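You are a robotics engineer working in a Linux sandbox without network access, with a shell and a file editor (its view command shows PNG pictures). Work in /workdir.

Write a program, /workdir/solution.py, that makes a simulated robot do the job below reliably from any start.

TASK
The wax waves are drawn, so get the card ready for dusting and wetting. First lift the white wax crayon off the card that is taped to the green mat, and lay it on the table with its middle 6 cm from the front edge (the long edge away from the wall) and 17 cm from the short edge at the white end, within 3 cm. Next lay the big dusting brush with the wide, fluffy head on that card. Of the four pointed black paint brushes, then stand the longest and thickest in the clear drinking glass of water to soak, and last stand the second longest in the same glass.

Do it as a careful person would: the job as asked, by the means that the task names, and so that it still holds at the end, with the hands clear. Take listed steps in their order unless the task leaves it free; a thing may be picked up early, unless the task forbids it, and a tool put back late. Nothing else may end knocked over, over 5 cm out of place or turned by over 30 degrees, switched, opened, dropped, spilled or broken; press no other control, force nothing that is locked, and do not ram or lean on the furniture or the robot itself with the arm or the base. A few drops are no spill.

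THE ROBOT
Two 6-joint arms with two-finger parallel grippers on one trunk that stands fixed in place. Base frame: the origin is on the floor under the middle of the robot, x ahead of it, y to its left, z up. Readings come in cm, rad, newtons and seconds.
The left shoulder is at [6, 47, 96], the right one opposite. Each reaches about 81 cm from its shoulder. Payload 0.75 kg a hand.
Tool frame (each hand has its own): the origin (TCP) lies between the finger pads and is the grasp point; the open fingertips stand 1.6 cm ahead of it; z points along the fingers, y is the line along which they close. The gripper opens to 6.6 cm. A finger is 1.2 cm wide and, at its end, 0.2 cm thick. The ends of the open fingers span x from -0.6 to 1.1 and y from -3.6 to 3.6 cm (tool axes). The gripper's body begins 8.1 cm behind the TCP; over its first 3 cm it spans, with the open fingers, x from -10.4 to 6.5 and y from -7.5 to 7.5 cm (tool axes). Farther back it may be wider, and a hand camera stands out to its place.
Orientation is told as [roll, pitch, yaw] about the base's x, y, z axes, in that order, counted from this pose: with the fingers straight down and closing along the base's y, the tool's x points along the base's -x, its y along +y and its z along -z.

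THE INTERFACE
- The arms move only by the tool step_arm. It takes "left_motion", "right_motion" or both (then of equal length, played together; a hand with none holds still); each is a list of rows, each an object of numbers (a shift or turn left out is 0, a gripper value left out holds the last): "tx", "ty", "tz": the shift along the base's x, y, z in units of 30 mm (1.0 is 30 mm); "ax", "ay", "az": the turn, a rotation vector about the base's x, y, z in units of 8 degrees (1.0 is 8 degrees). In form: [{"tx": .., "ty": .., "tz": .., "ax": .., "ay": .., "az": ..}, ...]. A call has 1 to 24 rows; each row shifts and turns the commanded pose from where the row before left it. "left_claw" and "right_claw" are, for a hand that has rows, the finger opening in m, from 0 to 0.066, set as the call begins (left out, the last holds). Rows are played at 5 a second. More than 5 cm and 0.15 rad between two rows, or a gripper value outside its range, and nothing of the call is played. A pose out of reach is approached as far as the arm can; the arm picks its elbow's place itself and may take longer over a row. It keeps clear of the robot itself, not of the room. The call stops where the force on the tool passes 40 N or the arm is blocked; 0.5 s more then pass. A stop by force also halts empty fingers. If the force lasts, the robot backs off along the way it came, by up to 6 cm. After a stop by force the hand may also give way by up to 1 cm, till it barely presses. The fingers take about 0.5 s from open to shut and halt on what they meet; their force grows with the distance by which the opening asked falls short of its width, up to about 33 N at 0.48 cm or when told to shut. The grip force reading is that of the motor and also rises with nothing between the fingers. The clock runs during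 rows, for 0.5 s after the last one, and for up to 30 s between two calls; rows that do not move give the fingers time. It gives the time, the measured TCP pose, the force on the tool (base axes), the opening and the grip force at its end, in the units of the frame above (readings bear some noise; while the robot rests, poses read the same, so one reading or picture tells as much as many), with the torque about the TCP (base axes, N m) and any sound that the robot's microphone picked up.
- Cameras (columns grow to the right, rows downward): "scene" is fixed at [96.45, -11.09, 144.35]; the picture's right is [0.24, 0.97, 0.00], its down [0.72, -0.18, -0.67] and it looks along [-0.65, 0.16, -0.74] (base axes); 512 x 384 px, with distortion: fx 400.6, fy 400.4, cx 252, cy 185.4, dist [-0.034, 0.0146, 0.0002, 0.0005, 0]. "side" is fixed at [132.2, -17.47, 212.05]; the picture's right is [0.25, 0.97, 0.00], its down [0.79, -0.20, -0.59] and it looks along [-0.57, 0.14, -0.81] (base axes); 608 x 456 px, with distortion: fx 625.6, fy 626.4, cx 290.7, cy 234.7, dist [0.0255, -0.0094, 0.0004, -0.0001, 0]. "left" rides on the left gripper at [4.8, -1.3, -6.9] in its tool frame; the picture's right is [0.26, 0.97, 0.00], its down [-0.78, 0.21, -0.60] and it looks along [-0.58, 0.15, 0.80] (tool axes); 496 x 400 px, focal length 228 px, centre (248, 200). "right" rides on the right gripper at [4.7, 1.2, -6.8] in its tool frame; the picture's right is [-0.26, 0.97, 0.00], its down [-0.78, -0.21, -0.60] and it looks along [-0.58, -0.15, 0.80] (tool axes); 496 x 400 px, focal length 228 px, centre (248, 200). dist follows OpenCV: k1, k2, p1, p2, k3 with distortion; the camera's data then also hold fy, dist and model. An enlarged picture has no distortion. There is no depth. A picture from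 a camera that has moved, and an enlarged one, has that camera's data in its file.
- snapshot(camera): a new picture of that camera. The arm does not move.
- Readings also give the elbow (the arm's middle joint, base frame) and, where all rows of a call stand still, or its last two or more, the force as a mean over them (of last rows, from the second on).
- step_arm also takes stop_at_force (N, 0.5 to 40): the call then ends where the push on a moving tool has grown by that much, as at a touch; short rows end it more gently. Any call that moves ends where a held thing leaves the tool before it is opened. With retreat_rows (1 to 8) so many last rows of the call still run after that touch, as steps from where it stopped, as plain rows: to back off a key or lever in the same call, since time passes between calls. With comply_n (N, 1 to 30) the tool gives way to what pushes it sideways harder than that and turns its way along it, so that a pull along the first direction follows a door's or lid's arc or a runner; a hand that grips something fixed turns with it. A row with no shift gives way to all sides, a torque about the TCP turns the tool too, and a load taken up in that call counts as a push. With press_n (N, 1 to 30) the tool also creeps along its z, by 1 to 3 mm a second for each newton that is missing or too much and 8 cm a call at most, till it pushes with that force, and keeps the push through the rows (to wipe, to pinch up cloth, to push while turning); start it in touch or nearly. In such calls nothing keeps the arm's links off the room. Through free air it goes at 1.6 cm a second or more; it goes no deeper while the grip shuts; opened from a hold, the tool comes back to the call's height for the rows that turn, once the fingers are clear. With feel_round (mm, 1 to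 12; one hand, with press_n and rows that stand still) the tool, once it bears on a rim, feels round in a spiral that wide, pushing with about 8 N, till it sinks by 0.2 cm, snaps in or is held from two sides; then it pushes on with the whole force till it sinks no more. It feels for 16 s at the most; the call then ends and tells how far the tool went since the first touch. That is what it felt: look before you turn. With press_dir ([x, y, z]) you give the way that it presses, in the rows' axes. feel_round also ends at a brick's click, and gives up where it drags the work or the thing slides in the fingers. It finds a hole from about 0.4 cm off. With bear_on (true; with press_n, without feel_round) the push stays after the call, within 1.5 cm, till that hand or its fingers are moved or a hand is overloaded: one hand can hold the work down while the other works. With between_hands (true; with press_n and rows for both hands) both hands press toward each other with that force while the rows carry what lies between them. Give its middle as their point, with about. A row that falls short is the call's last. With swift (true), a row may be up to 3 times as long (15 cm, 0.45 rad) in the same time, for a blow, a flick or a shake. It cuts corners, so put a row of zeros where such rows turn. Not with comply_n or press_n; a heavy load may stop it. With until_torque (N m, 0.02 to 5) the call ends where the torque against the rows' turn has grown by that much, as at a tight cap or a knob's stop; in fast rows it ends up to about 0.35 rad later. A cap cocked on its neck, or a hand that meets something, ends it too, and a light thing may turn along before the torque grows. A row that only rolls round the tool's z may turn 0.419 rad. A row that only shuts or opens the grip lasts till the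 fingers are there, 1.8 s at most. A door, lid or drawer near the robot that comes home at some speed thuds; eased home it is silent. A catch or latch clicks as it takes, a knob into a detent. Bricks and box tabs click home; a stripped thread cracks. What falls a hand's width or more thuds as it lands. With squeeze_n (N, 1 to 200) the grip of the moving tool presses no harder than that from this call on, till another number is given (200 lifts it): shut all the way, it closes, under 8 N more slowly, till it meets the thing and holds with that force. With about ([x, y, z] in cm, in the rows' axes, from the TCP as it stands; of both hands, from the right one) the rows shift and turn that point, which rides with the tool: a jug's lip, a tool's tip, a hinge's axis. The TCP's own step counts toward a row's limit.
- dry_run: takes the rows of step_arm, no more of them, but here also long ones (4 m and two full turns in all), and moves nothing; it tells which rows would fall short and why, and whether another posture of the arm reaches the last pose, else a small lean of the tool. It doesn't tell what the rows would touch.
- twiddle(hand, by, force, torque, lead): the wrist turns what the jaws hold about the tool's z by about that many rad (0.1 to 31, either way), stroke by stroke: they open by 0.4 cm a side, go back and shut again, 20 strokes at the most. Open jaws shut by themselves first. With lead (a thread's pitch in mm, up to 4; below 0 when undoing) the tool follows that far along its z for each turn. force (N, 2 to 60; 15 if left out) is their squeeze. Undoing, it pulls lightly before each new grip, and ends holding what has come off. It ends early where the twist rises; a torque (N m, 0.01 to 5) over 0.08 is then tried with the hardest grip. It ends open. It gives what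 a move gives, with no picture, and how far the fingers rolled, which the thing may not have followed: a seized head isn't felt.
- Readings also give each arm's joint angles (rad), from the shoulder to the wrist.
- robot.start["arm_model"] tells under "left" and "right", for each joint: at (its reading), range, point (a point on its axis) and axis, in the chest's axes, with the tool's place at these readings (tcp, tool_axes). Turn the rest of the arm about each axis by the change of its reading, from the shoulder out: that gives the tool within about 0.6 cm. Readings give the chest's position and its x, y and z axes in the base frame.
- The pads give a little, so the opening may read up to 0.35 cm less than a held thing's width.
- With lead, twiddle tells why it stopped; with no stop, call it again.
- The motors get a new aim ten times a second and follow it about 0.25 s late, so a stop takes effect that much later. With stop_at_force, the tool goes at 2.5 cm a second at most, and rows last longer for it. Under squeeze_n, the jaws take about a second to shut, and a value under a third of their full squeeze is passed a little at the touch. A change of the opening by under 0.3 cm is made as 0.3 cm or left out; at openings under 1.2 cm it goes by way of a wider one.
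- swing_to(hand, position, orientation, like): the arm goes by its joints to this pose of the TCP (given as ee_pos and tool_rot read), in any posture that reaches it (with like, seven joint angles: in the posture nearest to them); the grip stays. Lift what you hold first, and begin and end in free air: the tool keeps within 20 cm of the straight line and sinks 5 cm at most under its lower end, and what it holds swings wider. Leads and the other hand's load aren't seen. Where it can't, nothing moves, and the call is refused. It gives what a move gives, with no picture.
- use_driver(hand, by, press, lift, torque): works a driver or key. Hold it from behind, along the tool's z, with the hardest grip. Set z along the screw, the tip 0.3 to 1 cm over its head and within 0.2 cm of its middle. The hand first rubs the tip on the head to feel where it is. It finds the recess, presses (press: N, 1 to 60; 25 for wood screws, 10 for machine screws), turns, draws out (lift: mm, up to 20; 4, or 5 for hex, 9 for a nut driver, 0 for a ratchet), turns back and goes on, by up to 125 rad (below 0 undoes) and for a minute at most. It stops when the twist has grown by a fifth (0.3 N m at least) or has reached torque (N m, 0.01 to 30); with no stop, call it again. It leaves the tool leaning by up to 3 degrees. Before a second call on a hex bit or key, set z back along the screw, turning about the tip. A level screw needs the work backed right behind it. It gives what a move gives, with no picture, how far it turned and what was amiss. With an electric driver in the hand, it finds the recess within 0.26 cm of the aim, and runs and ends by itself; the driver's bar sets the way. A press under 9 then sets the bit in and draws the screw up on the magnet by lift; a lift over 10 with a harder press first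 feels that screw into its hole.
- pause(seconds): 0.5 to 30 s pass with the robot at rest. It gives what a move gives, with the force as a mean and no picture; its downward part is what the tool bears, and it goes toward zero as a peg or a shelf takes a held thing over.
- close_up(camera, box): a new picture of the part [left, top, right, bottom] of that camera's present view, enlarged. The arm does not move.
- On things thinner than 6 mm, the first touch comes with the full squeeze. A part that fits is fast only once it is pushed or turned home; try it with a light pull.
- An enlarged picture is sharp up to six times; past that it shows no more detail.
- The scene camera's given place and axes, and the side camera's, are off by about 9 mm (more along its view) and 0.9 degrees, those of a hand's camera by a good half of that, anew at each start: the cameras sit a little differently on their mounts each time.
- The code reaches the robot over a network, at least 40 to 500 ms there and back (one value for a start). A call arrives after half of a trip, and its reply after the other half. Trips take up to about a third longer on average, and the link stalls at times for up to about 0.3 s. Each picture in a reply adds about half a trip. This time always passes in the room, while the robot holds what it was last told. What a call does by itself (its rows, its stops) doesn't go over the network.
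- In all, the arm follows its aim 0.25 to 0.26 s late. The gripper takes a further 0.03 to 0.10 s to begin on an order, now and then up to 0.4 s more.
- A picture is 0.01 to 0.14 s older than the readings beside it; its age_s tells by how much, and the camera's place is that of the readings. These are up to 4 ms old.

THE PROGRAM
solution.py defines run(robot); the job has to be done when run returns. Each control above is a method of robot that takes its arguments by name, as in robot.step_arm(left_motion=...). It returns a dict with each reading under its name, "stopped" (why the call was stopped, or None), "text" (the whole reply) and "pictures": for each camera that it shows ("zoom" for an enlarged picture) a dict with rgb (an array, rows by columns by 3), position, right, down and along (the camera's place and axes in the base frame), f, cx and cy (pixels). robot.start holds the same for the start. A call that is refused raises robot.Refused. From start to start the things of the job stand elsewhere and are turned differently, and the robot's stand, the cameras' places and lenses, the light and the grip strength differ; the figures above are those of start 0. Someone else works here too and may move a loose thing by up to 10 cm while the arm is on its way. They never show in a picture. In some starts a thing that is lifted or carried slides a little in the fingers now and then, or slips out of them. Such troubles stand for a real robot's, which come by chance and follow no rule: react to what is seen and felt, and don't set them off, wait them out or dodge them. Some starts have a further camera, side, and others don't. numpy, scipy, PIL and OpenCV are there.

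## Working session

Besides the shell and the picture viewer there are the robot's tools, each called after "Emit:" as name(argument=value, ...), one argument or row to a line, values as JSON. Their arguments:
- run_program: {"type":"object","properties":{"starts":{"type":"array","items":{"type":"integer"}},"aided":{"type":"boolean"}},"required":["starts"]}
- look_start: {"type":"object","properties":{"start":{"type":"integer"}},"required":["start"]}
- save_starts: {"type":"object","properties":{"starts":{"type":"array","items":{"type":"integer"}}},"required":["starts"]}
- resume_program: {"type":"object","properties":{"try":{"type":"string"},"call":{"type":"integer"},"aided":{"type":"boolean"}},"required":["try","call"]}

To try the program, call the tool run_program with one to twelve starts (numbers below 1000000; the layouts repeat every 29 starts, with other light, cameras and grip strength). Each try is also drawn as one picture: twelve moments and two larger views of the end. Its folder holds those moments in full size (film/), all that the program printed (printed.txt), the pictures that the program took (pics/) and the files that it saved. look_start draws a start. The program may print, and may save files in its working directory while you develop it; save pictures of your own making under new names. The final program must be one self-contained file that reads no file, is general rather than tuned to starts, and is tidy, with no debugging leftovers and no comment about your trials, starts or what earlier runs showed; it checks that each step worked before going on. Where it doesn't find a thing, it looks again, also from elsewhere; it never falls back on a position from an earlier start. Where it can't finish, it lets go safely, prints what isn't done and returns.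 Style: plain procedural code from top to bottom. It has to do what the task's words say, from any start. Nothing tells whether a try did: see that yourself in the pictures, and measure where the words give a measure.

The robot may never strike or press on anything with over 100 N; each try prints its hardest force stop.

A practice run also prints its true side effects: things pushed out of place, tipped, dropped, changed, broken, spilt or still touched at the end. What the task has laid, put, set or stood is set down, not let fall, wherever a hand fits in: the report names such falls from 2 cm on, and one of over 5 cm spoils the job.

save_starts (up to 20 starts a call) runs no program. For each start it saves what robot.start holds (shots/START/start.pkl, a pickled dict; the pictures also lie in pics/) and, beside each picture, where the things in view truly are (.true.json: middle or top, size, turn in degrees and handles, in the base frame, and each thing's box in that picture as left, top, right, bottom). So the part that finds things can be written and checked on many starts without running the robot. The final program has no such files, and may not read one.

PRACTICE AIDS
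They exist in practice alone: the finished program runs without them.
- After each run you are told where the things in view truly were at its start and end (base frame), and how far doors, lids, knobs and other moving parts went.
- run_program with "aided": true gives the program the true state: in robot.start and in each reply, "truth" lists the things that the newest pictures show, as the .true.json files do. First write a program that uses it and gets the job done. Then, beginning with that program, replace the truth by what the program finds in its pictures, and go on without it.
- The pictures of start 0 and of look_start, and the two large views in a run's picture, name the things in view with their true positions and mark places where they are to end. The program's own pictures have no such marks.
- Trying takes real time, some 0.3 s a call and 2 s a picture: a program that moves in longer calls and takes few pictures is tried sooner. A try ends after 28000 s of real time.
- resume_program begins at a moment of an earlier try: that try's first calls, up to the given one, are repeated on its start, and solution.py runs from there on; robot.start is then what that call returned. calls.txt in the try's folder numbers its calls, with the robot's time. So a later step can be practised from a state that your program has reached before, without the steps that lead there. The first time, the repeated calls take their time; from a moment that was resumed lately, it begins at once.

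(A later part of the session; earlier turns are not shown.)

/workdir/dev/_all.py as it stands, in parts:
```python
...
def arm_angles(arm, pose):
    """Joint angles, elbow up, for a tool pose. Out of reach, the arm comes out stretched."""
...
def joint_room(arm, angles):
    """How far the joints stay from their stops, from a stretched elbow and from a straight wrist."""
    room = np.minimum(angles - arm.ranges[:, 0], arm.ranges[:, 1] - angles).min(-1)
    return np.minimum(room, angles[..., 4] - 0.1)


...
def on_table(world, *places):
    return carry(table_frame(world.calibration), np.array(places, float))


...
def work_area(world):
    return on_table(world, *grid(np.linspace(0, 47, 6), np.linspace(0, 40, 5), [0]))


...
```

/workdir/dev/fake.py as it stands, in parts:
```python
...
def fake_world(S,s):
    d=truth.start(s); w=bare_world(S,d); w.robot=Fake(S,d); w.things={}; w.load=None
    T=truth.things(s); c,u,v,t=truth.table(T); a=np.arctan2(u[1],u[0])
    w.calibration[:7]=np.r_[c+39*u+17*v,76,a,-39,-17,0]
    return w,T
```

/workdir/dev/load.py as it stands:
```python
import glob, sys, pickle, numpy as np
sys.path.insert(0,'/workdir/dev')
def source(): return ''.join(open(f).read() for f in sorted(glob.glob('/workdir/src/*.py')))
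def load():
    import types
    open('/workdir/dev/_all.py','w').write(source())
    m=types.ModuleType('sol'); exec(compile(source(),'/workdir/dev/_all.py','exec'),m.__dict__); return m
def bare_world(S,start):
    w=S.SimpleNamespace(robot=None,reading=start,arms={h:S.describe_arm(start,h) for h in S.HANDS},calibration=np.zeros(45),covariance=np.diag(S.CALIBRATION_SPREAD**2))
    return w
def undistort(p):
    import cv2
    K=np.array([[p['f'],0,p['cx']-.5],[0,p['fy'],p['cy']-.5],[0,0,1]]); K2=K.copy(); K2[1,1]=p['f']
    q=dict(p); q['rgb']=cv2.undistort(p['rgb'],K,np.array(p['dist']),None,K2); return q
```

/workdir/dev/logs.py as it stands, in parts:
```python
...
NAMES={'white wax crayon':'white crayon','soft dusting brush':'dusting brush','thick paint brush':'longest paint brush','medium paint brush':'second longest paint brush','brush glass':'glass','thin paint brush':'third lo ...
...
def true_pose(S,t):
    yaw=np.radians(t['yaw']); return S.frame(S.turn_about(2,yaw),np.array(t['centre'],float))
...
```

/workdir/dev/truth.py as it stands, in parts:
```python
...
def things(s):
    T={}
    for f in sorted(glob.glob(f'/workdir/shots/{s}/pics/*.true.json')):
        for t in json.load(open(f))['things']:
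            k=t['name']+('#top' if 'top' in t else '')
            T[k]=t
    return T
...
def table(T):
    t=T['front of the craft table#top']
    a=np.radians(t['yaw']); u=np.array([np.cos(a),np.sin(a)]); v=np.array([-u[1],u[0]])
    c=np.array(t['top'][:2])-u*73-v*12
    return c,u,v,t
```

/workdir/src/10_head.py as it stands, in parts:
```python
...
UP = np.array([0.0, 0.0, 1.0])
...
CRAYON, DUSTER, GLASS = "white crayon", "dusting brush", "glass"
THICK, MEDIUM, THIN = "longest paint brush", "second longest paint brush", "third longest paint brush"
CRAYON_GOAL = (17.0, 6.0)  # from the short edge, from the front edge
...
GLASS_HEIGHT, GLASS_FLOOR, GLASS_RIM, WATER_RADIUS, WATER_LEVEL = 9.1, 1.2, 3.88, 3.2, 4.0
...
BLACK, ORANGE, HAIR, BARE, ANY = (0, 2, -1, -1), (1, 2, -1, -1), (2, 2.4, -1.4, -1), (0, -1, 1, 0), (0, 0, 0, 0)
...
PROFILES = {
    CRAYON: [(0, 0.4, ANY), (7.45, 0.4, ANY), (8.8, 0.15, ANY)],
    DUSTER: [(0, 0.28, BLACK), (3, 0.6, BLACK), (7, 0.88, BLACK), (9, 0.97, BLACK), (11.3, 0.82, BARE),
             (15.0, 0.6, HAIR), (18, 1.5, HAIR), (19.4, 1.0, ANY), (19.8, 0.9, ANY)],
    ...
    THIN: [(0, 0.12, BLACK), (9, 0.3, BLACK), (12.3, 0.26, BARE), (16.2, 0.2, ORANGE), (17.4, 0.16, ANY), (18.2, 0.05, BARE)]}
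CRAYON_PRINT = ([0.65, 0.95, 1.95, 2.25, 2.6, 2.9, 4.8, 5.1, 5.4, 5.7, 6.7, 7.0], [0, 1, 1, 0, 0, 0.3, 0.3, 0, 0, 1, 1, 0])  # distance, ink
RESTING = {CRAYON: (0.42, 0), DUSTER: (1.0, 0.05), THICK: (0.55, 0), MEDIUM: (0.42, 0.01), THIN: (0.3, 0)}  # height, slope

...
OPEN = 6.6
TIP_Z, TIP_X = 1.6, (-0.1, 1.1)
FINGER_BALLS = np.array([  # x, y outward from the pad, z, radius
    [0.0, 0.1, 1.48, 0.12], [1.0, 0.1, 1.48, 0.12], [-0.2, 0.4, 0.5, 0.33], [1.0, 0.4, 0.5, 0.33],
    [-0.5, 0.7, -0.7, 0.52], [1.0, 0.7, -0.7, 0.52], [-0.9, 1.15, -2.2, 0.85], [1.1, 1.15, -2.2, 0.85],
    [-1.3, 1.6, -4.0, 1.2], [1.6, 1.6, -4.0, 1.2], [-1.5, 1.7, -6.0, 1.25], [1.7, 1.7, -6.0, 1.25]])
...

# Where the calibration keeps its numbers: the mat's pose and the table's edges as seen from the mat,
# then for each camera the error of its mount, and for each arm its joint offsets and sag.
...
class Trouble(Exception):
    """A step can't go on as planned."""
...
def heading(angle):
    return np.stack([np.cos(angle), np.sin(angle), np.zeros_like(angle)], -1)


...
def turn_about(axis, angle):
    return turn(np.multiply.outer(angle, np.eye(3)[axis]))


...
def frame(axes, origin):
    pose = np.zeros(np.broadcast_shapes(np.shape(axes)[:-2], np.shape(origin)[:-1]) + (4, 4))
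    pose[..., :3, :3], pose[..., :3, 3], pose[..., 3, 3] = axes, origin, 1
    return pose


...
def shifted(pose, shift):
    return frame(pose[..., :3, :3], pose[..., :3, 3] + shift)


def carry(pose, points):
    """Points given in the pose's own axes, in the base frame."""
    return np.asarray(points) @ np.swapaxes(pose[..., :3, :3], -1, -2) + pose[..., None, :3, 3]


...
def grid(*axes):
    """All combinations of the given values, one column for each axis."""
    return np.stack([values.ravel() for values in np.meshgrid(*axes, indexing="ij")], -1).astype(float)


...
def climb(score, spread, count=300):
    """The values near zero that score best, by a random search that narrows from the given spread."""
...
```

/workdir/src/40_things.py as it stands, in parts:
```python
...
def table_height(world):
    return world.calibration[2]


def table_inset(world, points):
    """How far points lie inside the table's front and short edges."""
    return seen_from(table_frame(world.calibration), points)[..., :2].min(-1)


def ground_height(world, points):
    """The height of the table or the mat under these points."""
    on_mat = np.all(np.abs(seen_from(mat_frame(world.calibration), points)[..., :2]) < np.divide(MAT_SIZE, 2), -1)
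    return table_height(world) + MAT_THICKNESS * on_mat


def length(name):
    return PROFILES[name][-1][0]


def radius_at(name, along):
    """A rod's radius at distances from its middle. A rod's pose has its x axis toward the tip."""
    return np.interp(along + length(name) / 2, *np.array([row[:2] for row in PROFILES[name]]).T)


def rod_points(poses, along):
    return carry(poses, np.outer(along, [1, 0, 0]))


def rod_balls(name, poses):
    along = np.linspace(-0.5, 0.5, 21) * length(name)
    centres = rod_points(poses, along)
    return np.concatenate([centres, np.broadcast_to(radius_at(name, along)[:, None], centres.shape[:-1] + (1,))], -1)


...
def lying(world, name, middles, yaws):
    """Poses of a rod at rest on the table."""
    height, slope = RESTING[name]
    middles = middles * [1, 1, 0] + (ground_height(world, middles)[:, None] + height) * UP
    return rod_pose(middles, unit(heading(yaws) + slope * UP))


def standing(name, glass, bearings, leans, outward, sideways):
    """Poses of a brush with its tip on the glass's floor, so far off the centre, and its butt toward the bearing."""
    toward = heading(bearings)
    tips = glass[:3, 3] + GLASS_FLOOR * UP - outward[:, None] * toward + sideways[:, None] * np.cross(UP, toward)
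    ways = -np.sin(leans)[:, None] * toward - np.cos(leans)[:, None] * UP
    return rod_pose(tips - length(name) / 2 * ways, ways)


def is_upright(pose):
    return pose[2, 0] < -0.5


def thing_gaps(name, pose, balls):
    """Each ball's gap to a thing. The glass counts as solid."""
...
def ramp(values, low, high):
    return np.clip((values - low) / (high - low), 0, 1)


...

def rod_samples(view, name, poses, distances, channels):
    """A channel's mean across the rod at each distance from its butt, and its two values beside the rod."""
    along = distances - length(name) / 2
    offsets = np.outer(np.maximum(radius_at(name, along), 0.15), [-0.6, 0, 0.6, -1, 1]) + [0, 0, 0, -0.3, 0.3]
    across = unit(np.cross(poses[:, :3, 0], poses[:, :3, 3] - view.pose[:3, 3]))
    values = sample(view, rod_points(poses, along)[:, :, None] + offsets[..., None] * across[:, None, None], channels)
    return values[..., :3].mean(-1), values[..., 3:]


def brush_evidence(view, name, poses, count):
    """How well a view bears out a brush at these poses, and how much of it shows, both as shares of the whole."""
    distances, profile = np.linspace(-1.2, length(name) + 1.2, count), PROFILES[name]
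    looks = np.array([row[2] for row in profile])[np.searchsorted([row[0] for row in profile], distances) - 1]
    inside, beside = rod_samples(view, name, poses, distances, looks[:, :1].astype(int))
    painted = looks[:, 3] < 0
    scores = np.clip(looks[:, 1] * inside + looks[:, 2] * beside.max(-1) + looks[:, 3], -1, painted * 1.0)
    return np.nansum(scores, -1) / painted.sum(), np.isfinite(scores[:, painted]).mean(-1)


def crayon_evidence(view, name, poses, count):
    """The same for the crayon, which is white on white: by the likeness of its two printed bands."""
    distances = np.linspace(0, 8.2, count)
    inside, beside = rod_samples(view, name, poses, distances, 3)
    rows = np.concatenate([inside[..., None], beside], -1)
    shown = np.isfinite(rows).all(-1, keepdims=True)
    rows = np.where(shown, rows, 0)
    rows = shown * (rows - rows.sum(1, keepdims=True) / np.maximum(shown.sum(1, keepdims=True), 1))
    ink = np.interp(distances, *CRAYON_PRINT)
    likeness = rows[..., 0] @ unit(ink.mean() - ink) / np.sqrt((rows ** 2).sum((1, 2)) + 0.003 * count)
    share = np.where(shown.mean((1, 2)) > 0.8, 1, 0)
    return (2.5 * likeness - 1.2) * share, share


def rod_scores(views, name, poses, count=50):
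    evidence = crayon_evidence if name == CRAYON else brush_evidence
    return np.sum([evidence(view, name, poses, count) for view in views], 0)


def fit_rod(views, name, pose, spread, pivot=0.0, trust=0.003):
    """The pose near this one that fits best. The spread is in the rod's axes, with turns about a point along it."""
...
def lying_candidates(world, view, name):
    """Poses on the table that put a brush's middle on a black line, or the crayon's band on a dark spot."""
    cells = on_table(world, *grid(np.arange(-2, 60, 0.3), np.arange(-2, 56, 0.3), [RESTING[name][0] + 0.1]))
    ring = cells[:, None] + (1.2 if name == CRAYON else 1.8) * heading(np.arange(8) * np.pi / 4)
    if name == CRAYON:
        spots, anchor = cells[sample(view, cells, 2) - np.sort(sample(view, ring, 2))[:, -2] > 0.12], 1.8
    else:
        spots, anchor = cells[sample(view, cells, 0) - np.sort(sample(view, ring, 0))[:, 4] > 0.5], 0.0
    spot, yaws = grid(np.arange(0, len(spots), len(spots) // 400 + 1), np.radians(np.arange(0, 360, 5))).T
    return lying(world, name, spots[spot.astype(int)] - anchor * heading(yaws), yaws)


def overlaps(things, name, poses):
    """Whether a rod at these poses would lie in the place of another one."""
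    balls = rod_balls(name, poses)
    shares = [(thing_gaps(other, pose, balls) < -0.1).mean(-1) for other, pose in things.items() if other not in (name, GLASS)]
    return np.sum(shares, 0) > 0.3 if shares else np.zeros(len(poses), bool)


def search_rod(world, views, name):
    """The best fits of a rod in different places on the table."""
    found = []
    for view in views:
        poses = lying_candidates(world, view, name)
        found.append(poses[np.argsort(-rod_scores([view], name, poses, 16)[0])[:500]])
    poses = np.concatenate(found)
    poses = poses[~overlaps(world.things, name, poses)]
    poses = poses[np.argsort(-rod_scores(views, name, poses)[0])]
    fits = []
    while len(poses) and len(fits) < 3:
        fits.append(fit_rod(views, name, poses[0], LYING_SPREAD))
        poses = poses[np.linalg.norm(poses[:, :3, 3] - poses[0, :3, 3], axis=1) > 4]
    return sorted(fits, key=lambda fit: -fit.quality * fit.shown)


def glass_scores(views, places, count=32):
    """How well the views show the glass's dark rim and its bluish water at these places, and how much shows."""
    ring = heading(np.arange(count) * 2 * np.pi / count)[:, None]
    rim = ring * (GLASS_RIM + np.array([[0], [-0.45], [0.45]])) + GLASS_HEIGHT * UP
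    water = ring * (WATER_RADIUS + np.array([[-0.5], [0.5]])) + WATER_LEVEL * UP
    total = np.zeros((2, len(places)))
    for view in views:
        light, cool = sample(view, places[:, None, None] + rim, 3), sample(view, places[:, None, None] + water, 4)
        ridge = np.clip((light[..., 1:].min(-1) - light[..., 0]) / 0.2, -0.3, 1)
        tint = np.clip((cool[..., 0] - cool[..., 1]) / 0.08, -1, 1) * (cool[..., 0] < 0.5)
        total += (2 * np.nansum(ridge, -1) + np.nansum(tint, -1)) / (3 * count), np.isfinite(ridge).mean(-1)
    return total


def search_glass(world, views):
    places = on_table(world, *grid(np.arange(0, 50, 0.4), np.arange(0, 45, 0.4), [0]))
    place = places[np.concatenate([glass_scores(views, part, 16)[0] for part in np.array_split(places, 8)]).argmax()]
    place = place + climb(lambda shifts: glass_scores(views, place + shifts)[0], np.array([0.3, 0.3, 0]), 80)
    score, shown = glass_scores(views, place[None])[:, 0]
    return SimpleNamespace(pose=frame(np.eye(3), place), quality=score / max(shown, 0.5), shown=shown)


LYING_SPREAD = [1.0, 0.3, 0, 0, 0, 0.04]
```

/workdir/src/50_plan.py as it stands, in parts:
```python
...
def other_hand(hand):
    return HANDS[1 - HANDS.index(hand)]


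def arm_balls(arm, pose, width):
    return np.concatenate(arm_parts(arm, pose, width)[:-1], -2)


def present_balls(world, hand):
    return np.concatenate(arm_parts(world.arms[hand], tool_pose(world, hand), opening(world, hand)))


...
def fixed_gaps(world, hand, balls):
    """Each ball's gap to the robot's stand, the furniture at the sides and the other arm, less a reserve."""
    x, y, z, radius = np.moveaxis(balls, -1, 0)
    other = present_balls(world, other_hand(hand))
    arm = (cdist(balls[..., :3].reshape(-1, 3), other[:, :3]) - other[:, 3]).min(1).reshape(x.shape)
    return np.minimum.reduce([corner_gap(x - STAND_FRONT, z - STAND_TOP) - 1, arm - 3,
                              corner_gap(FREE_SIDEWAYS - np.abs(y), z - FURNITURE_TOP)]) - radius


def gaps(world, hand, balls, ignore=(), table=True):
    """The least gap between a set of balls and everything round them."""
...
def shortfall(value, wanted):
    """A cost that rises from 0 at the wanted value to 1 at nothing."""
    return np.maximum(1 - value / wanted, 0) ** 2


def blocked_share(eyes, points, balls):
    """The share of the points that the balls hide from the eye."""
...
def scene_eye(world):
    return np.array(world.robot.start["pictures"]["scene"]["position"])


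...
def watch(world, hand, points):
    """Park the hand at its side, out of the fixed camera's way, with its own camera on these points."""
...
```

View /workdir/dev/m1.png

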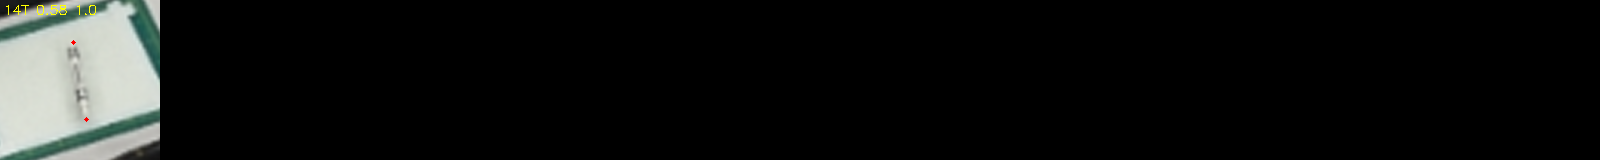

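```bash
cd /workdir && python - <<'E'
p='src/10_head.py'; s=open(p).read()
s=s.replace("    CRAYON: [(0, 0.4, ANY), (7.45, 0.4, ANY), (8.8, 0.15, ANY)],\n","    CRAYON: [(0, 0.4, ANY), (9.6, 0.4, ANY)],\n")
a=s.index("CRAYON_PRINT ="); b=s.index("RESTING =")
s=s[:a]+"CRAYON_PRINT = ([0.95, 1.25, 1.6, 1.9, 2.9, 3.2], [0.3, 0, 0, 1, 1, 0])  # distance from the label's middle, ink\n"+s[b:]
s=s.replace("TIP_Z, TIP_X = 1.6, (-0.1, 1.1)","FINGER_TIP = np.array([0.38, 0.0, 1.6])")
s=s.replace("[1.0, 0.1, 1.48, 0.12]","[0.76, 0.1, 1.48, 0.12]")
s=s.replace('''# Where the calibration keeps''','''# How the things are handled.
GRIP_PLACES = {CRAYON: [0, -1, 1], DUSTER: [-0.5, -2, 0.8, -3.5], THICK: [-2.5, -4, -1, -5.5, -7], MEDIUM: [-2, -3.5, -0.5, -5, -6.5]}
HOVER = 6.5
GRIP_PLAY, RELEASE_PLAY = 1.5, 1.0  # how much wider than the thing the fingers are opened
LYING_SPREAD, STANDING_SPREAD = [1.0, 0.3, 0, 0, 0, 0.04], [0.4, 0.4, 0.4, 0, 0.05, 0.05]
HELD_SPREAD = [0.8, 0.35, 0.35, 0, 0.08, 0.025]
GOOD_FIT = 0.42

# Where the calibration keeps''')
open(p,'w').write(s)
p='src/40_things.py'; s=open(p).read()
s=s.replace('''    distances = np.linspace(0, 8.2, count)
    inside, beside = rod_samples(view, name, poses, distances, 3)''','''    along = np.linspace(-3.9, 3.9, count)
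    inside, beside = rod_samples(view, name, poses, along, 3)''').replace("ink = np.interp(distances, *CRAYON_PRINT)","ink = np.interp(np.abs(along), *CRAYON_PRINT)")
s=s.replace('''def rod_samples(view, name, poses, distances, channels):
    """A channel's mean across the rod at each distance from its butt, and its two values beside the rod."""
    along = distances - length(name) / 2
''','''def rod_samples(view, name, poses, along, channels):
    """A channel's mean across the rod at each place along it, and its two values beside the rod."""
''').replace("rod_samples(view, name, poses, distances, looks","rod_samples(view, name, poses, distances - length(name) / 2, looks")
s=s.replace("> 0.12], 1.8","> 0.12], 2.4")
s=s.replace('''LYING_SPREAD = [1.0, 0.3, 0, 0, 0, 0.04]


''','')
a=s.index("def search_rod"); b=s.index("def glass_scores")
s=s[:a]+'''def best_fits(views, name, poses, spread, count):
    """Fits from the best of these poses that lie apart from each other."""
    poses, fits = poses[np.argsort(-rod_scores(views, name, poses)[0])], []
    while len(poses) and len(fits) < count:
        fits.append(fit_rod(views, name, poses[0], spread))
        poses = poses[np.linalg.norm(poses[:, :3, 3] - poses[0, :3, 3], axis=1) > 4]
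    return fits


def has_better_rival(world, views, name, fit):
    """Whether a brush of another length and thickness explains this place better."""
    for rival in {DUSTER, THICK, MEDIUM, THIN} - {name} if name != CRAYON else ():
        shifts, flips = grid(np.arange(-3, 3.1, 0.5), [0, np.pi]).T
        poses = lying(world, rival, rod_points(fit.pose, shifts), np.arctan2(fit.pose[1, 0], fit.pose[0, 0]) + flips)
        if best_fits(views, rival, poses, LYING_SPREAD, 1)[0].quality > fit.quality:
            return True
    return False


def search_rod(world, views, name):
    """The best fit of a rod anywhere on the table or, for a paint brush, in the glass; or None."""
    found = []
    for view in views:
        poses = lying_candidates(world, view, name)
        found.append(poses[np.argsort(-rod_scores([view], name, poses, 16)[0])[:500]])
    poses = np.concatenate(found)
    fits = best_fits(views, name, poses[~overlaps(world.things, name, poses)], LYING_SPREAD, 3)
    if name in world.soaked and GLASS in world.things:
        trials = grid(np.radians(np.arange(0, 360, 5)), np.radians(np.arange(20, 47, 3)), [2, 2.8], np.arange(-2, 2.1, 0.8))
        poses = standing(name, world.things[GLASS], *trials.T)
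        fits += best_fits(views, name, poses[~overlaps(world.things, name, poses)], STANDING_SPREAD, 2)
    for fit in sorted(fits, key=lambda fit: -fit.quality * fit.shown):
        if fit.quality > GOOD_FIT and fit.shown > 0.6 and (is_upright(fit.pose) or not has_better_rival(world, views, name, fit)):
            return fit
    return None


'''+s[b:]
a=s.index("def search_glass")
s=s[:a]+'''def fit_glass(views, place):
    place = place + climb(lambda shifts: glass_scores(views, place + shifts)[0], np.array([0.4, 0.4, 0]), 120)
    score, shown = glass_scores(views, place[None])[:, 0]
    return SimpleNamespace(pose=frame(np.eye(3), place), quality=1.3 * score / max(shown, 0.5), shown=shown)


def search_glass(world, views):
    places = on_table(world, *grid(np.arange(0, 50, 0.4), np.arange(0, 45, 0.4), [0]))
    fit = fit_glass(views, places[glass_scores(views, places, 16)[0].argmax()])
    return fit if fit.quality > GOOD_FIT and fit.shown > 0.6 else None


def update_things(world, views, wanted):
    """Follow the things in these views, search for wanted ones that have gone, and tell which were seen."""
    seen = set()
    for name in (GLASS, DUSTER, THICK, MEDIUM, CRAYON):
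        if world.load and name == world.load.name:
            continue
        known, fit = world.things.get(name), None
        if known is not None:
            if name == GLASS:
                fit = fit_glass(views, known[:3, 3])
            else:
                fit = fit_rod(views, name, known, STANDING_SPREAD if is_upright(known) else LYING_SPREAD)
            if fit.shown < 0.5 and name not in wanted:
                continue
        if fit is None or fit.quality < GOOD_FIT + 0.1 or fit.shown < 0.5:
            fit = search_glass(world, views) if name == GLASS else search_rod(world, views, name)
        if fit:
            world.things[name] = fit.pose
            seen.add(name)
    return seen


'''
open(p,'w').write(s)
p='src/50_plan.py'; s=open(p).read()
s=s.replace("other = present_balls(world, other_hand(hand))\n    arm =","other = present_balls(world, other_hand(hand))[::-3]\n    arm =").replace("arm - 3,","arm - 4,")
s+='''# ---------------------------------------------------------------- grips and deliveries

def backed_off(poses, distance):
    return shifted(poses, -distance * poses[..., :3, 2])


def grip_poses(world, name, grips):
    """For grips (place along the rod, pitch toward its tip, roll, half turn): tool poses with the finger tips
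    on the ground, and the rod's poses in the tool's axes."""
    along, pitch, roll, half_turn = grips.T
    rods = world.things[name] @ frame(turn_about(0, roll), np.zeros(3))
    axes = rods[:, :3, :3] @ turn_about(1, np.pi - pitch) @ turn_about(2, half_turn)
    places = rod_points(world.things[name], along)
    poses = frame(axes, places - axes @ FINGER_TIP)
    tips = FINGER_BALLS[:2]
    lowest = (carry(poses, tips[:, :3] * [1, 0, 1])[..., 2] - tips[:, 3]).min(1) - (radius_at(name, along) + 0.1) * np.abs(axes[:, 2, 1])
    bite = (lowest - ground_height(world, places)) / -axes[:, 2, 2]
    poses = backed_off(poses, -np.clip(bite, 0.1, 1.3))
    return poses, np.linalg.inv(poses) @ rods


def grip_width(name, along):
    return 2 * radius_at(name, along)


def reach_costs(arm, poses):
    room = joint_room(arm, arm_angles(arm, poses))
    return np.where(room > 0.06, 5 * shortfall(room, 0.6), np.inf)


def gap_costs(gap, wanted):
    return np.where(gap > -0.15, 4 * shortfall(gap, wanted), np.inf)


def hand_gaps(world, hand, poses, width, ignore):
    """The gap round the arm, whose fingers alone may touch the table."""
    balls = arm_balls(world.arms[hand], poses, width)
    above = (balls[..., 2] - balls[..., 3])[..., 2 * len(FINGER_BALLS):].min(-1) - table_height(world)
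    return np.minimum(gaps(world, hand, balls, ignore, table=False), above - 1)


def grip_options(world, hand, name):
    """Grips that this hand can reach, with their costs."""
    pitches, rolls = np.radians([0, 10, -10, 20, -20, 28, -28, 36, -36, 44, -44]), np.radians([0, 8, -8, 15, -15, 20, -20, 23, -23, 26, -26, 30, -30])
    grips = grid(GRIP_PLACES[name], pitches, rolls, [0, np.pi])
    poses = grip_poses(world, name, grips)[0]
    arm, place = world.arms[hand], grips[:, 0] - GRIP_PLACES[name][0]
    costs = 0.1 * place ** 2 + (grips[:, 1] / 0.55) ** 4 + (grips[:, 1] / 0.9) ** 2 + (grips[:, 2] / 0.25) ** 2
    costs += reach_costs(arm, poses) + 0.3 * reach_costs(arm, backed_off(poses, HOVER))
    keep = np.argsort(costs)[:min(400, np.isfinite(costs).sum())]
    grips, poses, costs = grips[keep], poses[keep], costs[keep]
    width = grip_width(name, GRIP_PLACES[name][0]) + GRIP_PLAY
    down = np.min([hand_gaps(world, hand, backed_off(poses, back), width, [name]) for back in (0, HOVER / 2)], 0)
    over = hand_gaps(world, hand, backed_off(poses, HOVER), OPEN, [name])
    lifted = gaps(world, hand, rod_balls(name, shifted(world.things[name], -HOVER / 2 * poses[:, :3, 2])), [name])
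    costs += gap_costs(down, 1.5) + 0.5 * gap_costs(over, 2) + 0.5 * shortfall(lifted, 1)
    return [SimpleNamespace(hand=hand, grip=grip, cost=cost) for grip, cost in zip(grips, costs) if np.isfinite(cost)]


def crayon_goal(world):
    return on_table(world, CRAYON_GOAL + (0,))[0]


def crayon_places(world):
    """Poses round the crayon's goal, as near to it as the things that lie there allow."""
    distance, bearing, yaw = grid([0, 0.8, 1.4, 1.8, 2.1, 2.3], np.arange(16) * np.pi / 8, np.arange(36) * np.pi / 18).T
    poses = lying(world, CRAYON, crayon_goal(world) + distance[:, None] * heading(bearing), yaw)
    balls = rod_balls(CRAYON, poses)
    gap = np.min([thing_gaps(name, pose, balls).min(-1) for name, pose in world.things.items() if name != CRAYON], 0)
    costs = 0.5 * distance ** 2 + 2 * gap_costs(gap, 2.5) + 4 * shortfall(table_inset(world, balls[..., :3]).min(-1), 2)
    keep = np.argsort(np.where((distance == 0) & (bearing > 0), np.inf, costs))[:300]
    return poses[keep], costs[keep]


def duster_places(world):
    """Poses along the card that bring both the belly and the head of the dusting brush onto it."""
    mat = world.calibration
    back, aside, yaw = grid([1, 2, 2.8], [0, -1.2, 1.2], np.arange(36) * np.pi / 18).T
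    ways = heading(mat[3] + yaw)
    poses = lying(world, DUSTER, mat[:3] - back[:, None] * ways + aside[:, None] * np.cross(UP, ways), mat[3] + yaw)
    return poses, 0.6 * (back - 2) ** 2 + 0.5 * aside ** 2 + 6 * np.cos(yaw) ** 2


def brush_places(world, name):
    """Poses of a paint brush that leans in the glass much as it will rest there."""
    styles = np.array([[0.52, 2.2, 0, 0], [0.45, 1.8, 1.4, 0.5], [0.45, 1.8, -1.4, 0.5], [0.35, 1.7, 0, 1],
                       [0.3, 1.2, 1.7, 2], [0.3, 1.2, -1.7, 2]])  # lean, outward, sideways, cost
    style, bearing = grid(np.arange(len(styles)), np.arange(24) * np.pi / 12).T
    lean, outward, sideways, costs = styles[style.astype(int)].T
    poses = shifted(standing(name, world.things[GLASS], bearing, lean, outward, sideways), 0.3 * UP)
    if name == THICK and MEDIUM in world.things:
        butts = world.things[GLASS][:3, 3] + 10 * heading(bearing)
        costs = costs + 4 * shortfall(np.linalg.norm(butts - rod_points(world.things[MEDIUM], GRIP_PLACES[MEDIUM][:1]), axis=1), 22)
    return poses, costs


def entry_shifts(name, rods):
    """From where a rod is to end to where its way down begins: for a paint brush, with its tip over the glass's middle."""
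    if name not in (THICK, MEDIUM):
        return np.broadcast_to(5 * UP, rods[..., :3, 3].shape)
    return (GLASS_HEIGHT - GLASS_FLOOR + 2) * UP - 5.2 * rods[..., :3, 0] * [1, 1, 0]


def plan_delivery(world, hand, name, hold, near=None):
    """The best pose for the rod at its goal, rolled as the hand would have it, and its cost."""
    arm, in_glass = world.arms[hand], name in (THICK, MEDIUM)
    rods, costs = brush_places(world, name) if in_glass else crayon_places(world) if name == CRAYON else duster_places(world)
    rolls = np.arange(24) * np.pi / 12 if in_glass else np.radians([0, 8, -8, 16, -16, 24, -24])
    rods = (rods[:, None] @ frame(turn_about(0, rolls), np.zeros(3))).reshape(-1, 4, 4)
    costs = (costs[:, None] + (0 if in_glass else (rolls / 0.3) ** 2) + 0 * rolls).ravel()
    poses, shifts = rods @ np.linalg.inv(hold), entry_shifts(name, rods)
    costs += reach_costs(arm, poses) + 0.5 * reach_costs(arm, shifted(poses, shifts)) + 2 * ramp(poses[:, 2, 2], -0.6, 0.1) ** 2
    if near is not None:
        costs += 0.3 * np.abs(arm_angles(arm, shifted(poses, shifts)) - near).sum(-1)
    ignore = [name] if in_glass else [name, CRAYON] * (name == CRAYON) + [name]
    for stage, count in enumerate((500, 60)):
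        keep = np.argsort(costs)[:min(count, np.isfinite(costs).sum())]
        rods, poses, shifts, costs = rods[keep], poses[keep], shifts[keep], costs[keep]
        if not len(keep):
            return None, np.inf
        if stage == 0:
            costs += gap_costs(hand_gaps(world, hand, poses, 2.2, ignore), 2)
            costs += 0.5 * shortfall(gaps(world, hand, rod_balls(name, rods), [name, GLASS], table=False), 0.8)
    way = [shifted(poses, shifts), shifted(poses, shifts / 2), backed_off(poses, HOVER / 2), backed_off(poses, HOVER)]
    costs += gap_costs(np.min([hand_gaps(world, hand, pose, 3, ignore) for pose in way], 0), 2)
    costs += 0.3 * reach_costs(arm, way[-1])
    lowered = np.concatenate([rod_balls(name, shifted(rods, share * shifts)) for share in (0, 0.25, 0.5, 0.75, 1)], 1)
    costs += 1.5 * shortfall(gaps(world, hand, lowered, [name, GLASS], table=False), 0.8)
    if in_glass:
        costs += 1.5 * blocked_share(scene_eye(world), rod_points(way[0] @ hold, np.linspace(0, 9, 5)), arm_balls(arm, way[0], 1))
    best = np.argmin(costs)
    return rods[best], costs[best]


def plan_grip(world, name):
    """The hand and the grip that serve best both for taking the rod and for delivering it."""
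    options = sorted(grip_options(world, "left", name) + grip_options(world, "right", name), key=lambda option: option.cost)
    best, least, deliveries = None, np.inf, {}
    for option in options:
        kind = (option.hand, *option.grip[[0, 1, 3]])
        if option.cost > least - 1 or kind in deliveries or len(deliveries) >= (24 if best else 80):
            continue
        deliveries[kind] = plan_delivery(world, option.hand, name, grip_poses(world, name, option.grip[None])[1][0])[1]
        if option.cost + deliveries[kind] < least:
            best, least = option, option.cost + deliveries[kind]
    if best is None:
        raise Trouble("no hand can take the %s to its place" % name)
    best.total, best.tried = least, len(deliveries)
    return best


'''
open(p,'w').write(s)
E
cat > dev/t13.py <<'E'
from fake import *
from logs import NAMES,true_pose
import time
S=load()
def setup(s):
    w,T=fake_world(S,s); w.soaked=set()
    for h in S.HANDS: S.watch(w,h,S.work_area(w))
    for n,t in T.items():
        if n in NAMES and n!='thin paint brush':
            m=NAMES[n]; P=true_pose(S,t)
            w.things[m]=S.shifted(P,[0,0,-4.6]) if m=='glass' else S.lying(w,m,P[None,:3,3],np.radians([t['yaw']]))[0]
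    return w
if __name__=='__main__':
  for s in range(int(sys.argv[1]),int(sys.argv[2])):
    w=setup(s); out=f'{s:2d}'
    for n in (S.CRAYON,S.DUSTER,S.THICK,S.MEDIUM):
        t=time.time()
        try: o=S.plan_grip(w,n)
        except S.Trouble as e: out+=' | FAIL'; continue
        P,H=S.grip_poses(w,n,o.grip[None]); rod,c=S.plan_delivery(w,o.hand,n,H[0]); arm=w.arms[o.hand]
        D=rod@np.linalg.inv(H[0])
        out+=f" | {o.hand[0]} s{o.grip[0]:.1f} p{np.degrees(o.grip[1]):.0f} r{np.degrees(o.grip[2]):.0f} c{o.cost:.1f}+{c:.1f} j{S.joint_room(arm,S.arm_angles(arm,P[0])):.2f},{S.joint_room(arm,S.arm_angles(arm,D)):.2f} g{S.hand_gaps(w,o.hand,P[0],2.4,[n]):.1f},{S.hand_gaps(w,o.hand,D,2,[n]):.1f}"
        if n==S.CRAYON: out+=f" d{np.linalg.norm((rod[:3,3]-S.crayon_goal(w))[:2]):.1f}"
        if n in (S.THICK,S.MEDIUM):
            out+=f" l{np.degrees(np.arccos(-rod[2,0])):.0f} t{np.degrees(np.arccos(-D[2,2])):.0f}"
            b=np.arctan2(-rod[1,0],-rod[0,0]); rod=S.standing(n,w.things['glass'],*np.array([[b],[.68],[2.9],[0]]))[0]
        out+=f" {time.time()-t:.0f}s"
        w.things[n]=rod
    print(out,flush=True)
E
export OPENBLAS_NUM_THREADS=1; (python dev/t13.py 0 15 > dev/o1.txt 2>&1 &  python dev/t13.py 15 29 > dev/o2.txt 2>&1; wait); cat dev/o1.txt dev/o2.txt
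```

```text
Traceback (most recent call last):
  File "/workdir/dev/t13.py", line 18, in <module>
    try: o=S.plan_grip(w,n)
           ~~~~~~~~~~~^^^^^
  File "/workdir/dev/_all.py", line 1081, in plan_grip
    options = sorted(grip_options(world, "left", name) + grip_options(world, "right", name), key=lambda option: option.cost)
                     ~~~~~~~~~~~~^^^^^^^^^^^^^^^^^^^^^
  File "/workdir/dev/_all.py", line 990, in grip_options
    poses = grip_poses(world, name, grips)[0]
            ~~~~~~~~~~^^^^^^^^^^^^^^^^^^^^
  File "/workdir/dev/_all.py", line 962, in grip_poses
    poses = backed_off(poses, -np.clip(bite, 0.1, 1.3))
  File "/workdir/dev/_all.py", line 948, in backed_off
    return shifted(poses, -distance * poses[..., :3, 2])
                          ~~~~~~~~~~^~~~~~~~~~~~~~~~~~~
ValueError: operands could not be broadcast together with shapes (858,) (858,3) 
Traceback (most recent call last):
  File "/workdir/dev/t13.py", line 18, in <module>
    try: o=S.plan_grip(w,n)
           ~~~~~~~~~~~^^^^^
  File "/workdir/dev/_all.py", line 1081, in plan_grip
    options = sorted(grip_options(world, "left", name) + grip_options(world, "right", name), key=lambda option: option.cost)
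                     ~~~~~~~~~~~~^^^^^^^^^^^^^^^^^^^^^
  File "/workdir/dev/_all.py", line 990, in grip_options
    poses = grip_poses(world, name, grips)[0]
            ~~~~~~~~~~^^^^^^^^^^^^^^^^^^^^
  File "/workdir/dev/_all.py", line 962, in grip_poses
    poses = backed_off(poses, -np.clip(bite, 0.1, 1.3))
  File "/workdir/dev/_all.py", line 948, in backed_off
    return shifted(poses, -distance * poses[..., :3, 2])
                          ~~~~~~~~~~^~~~~~~~~~~~~~~~~~~
ValueError: operands could not be broadcast together with shapes (858,) (858,3) 
```

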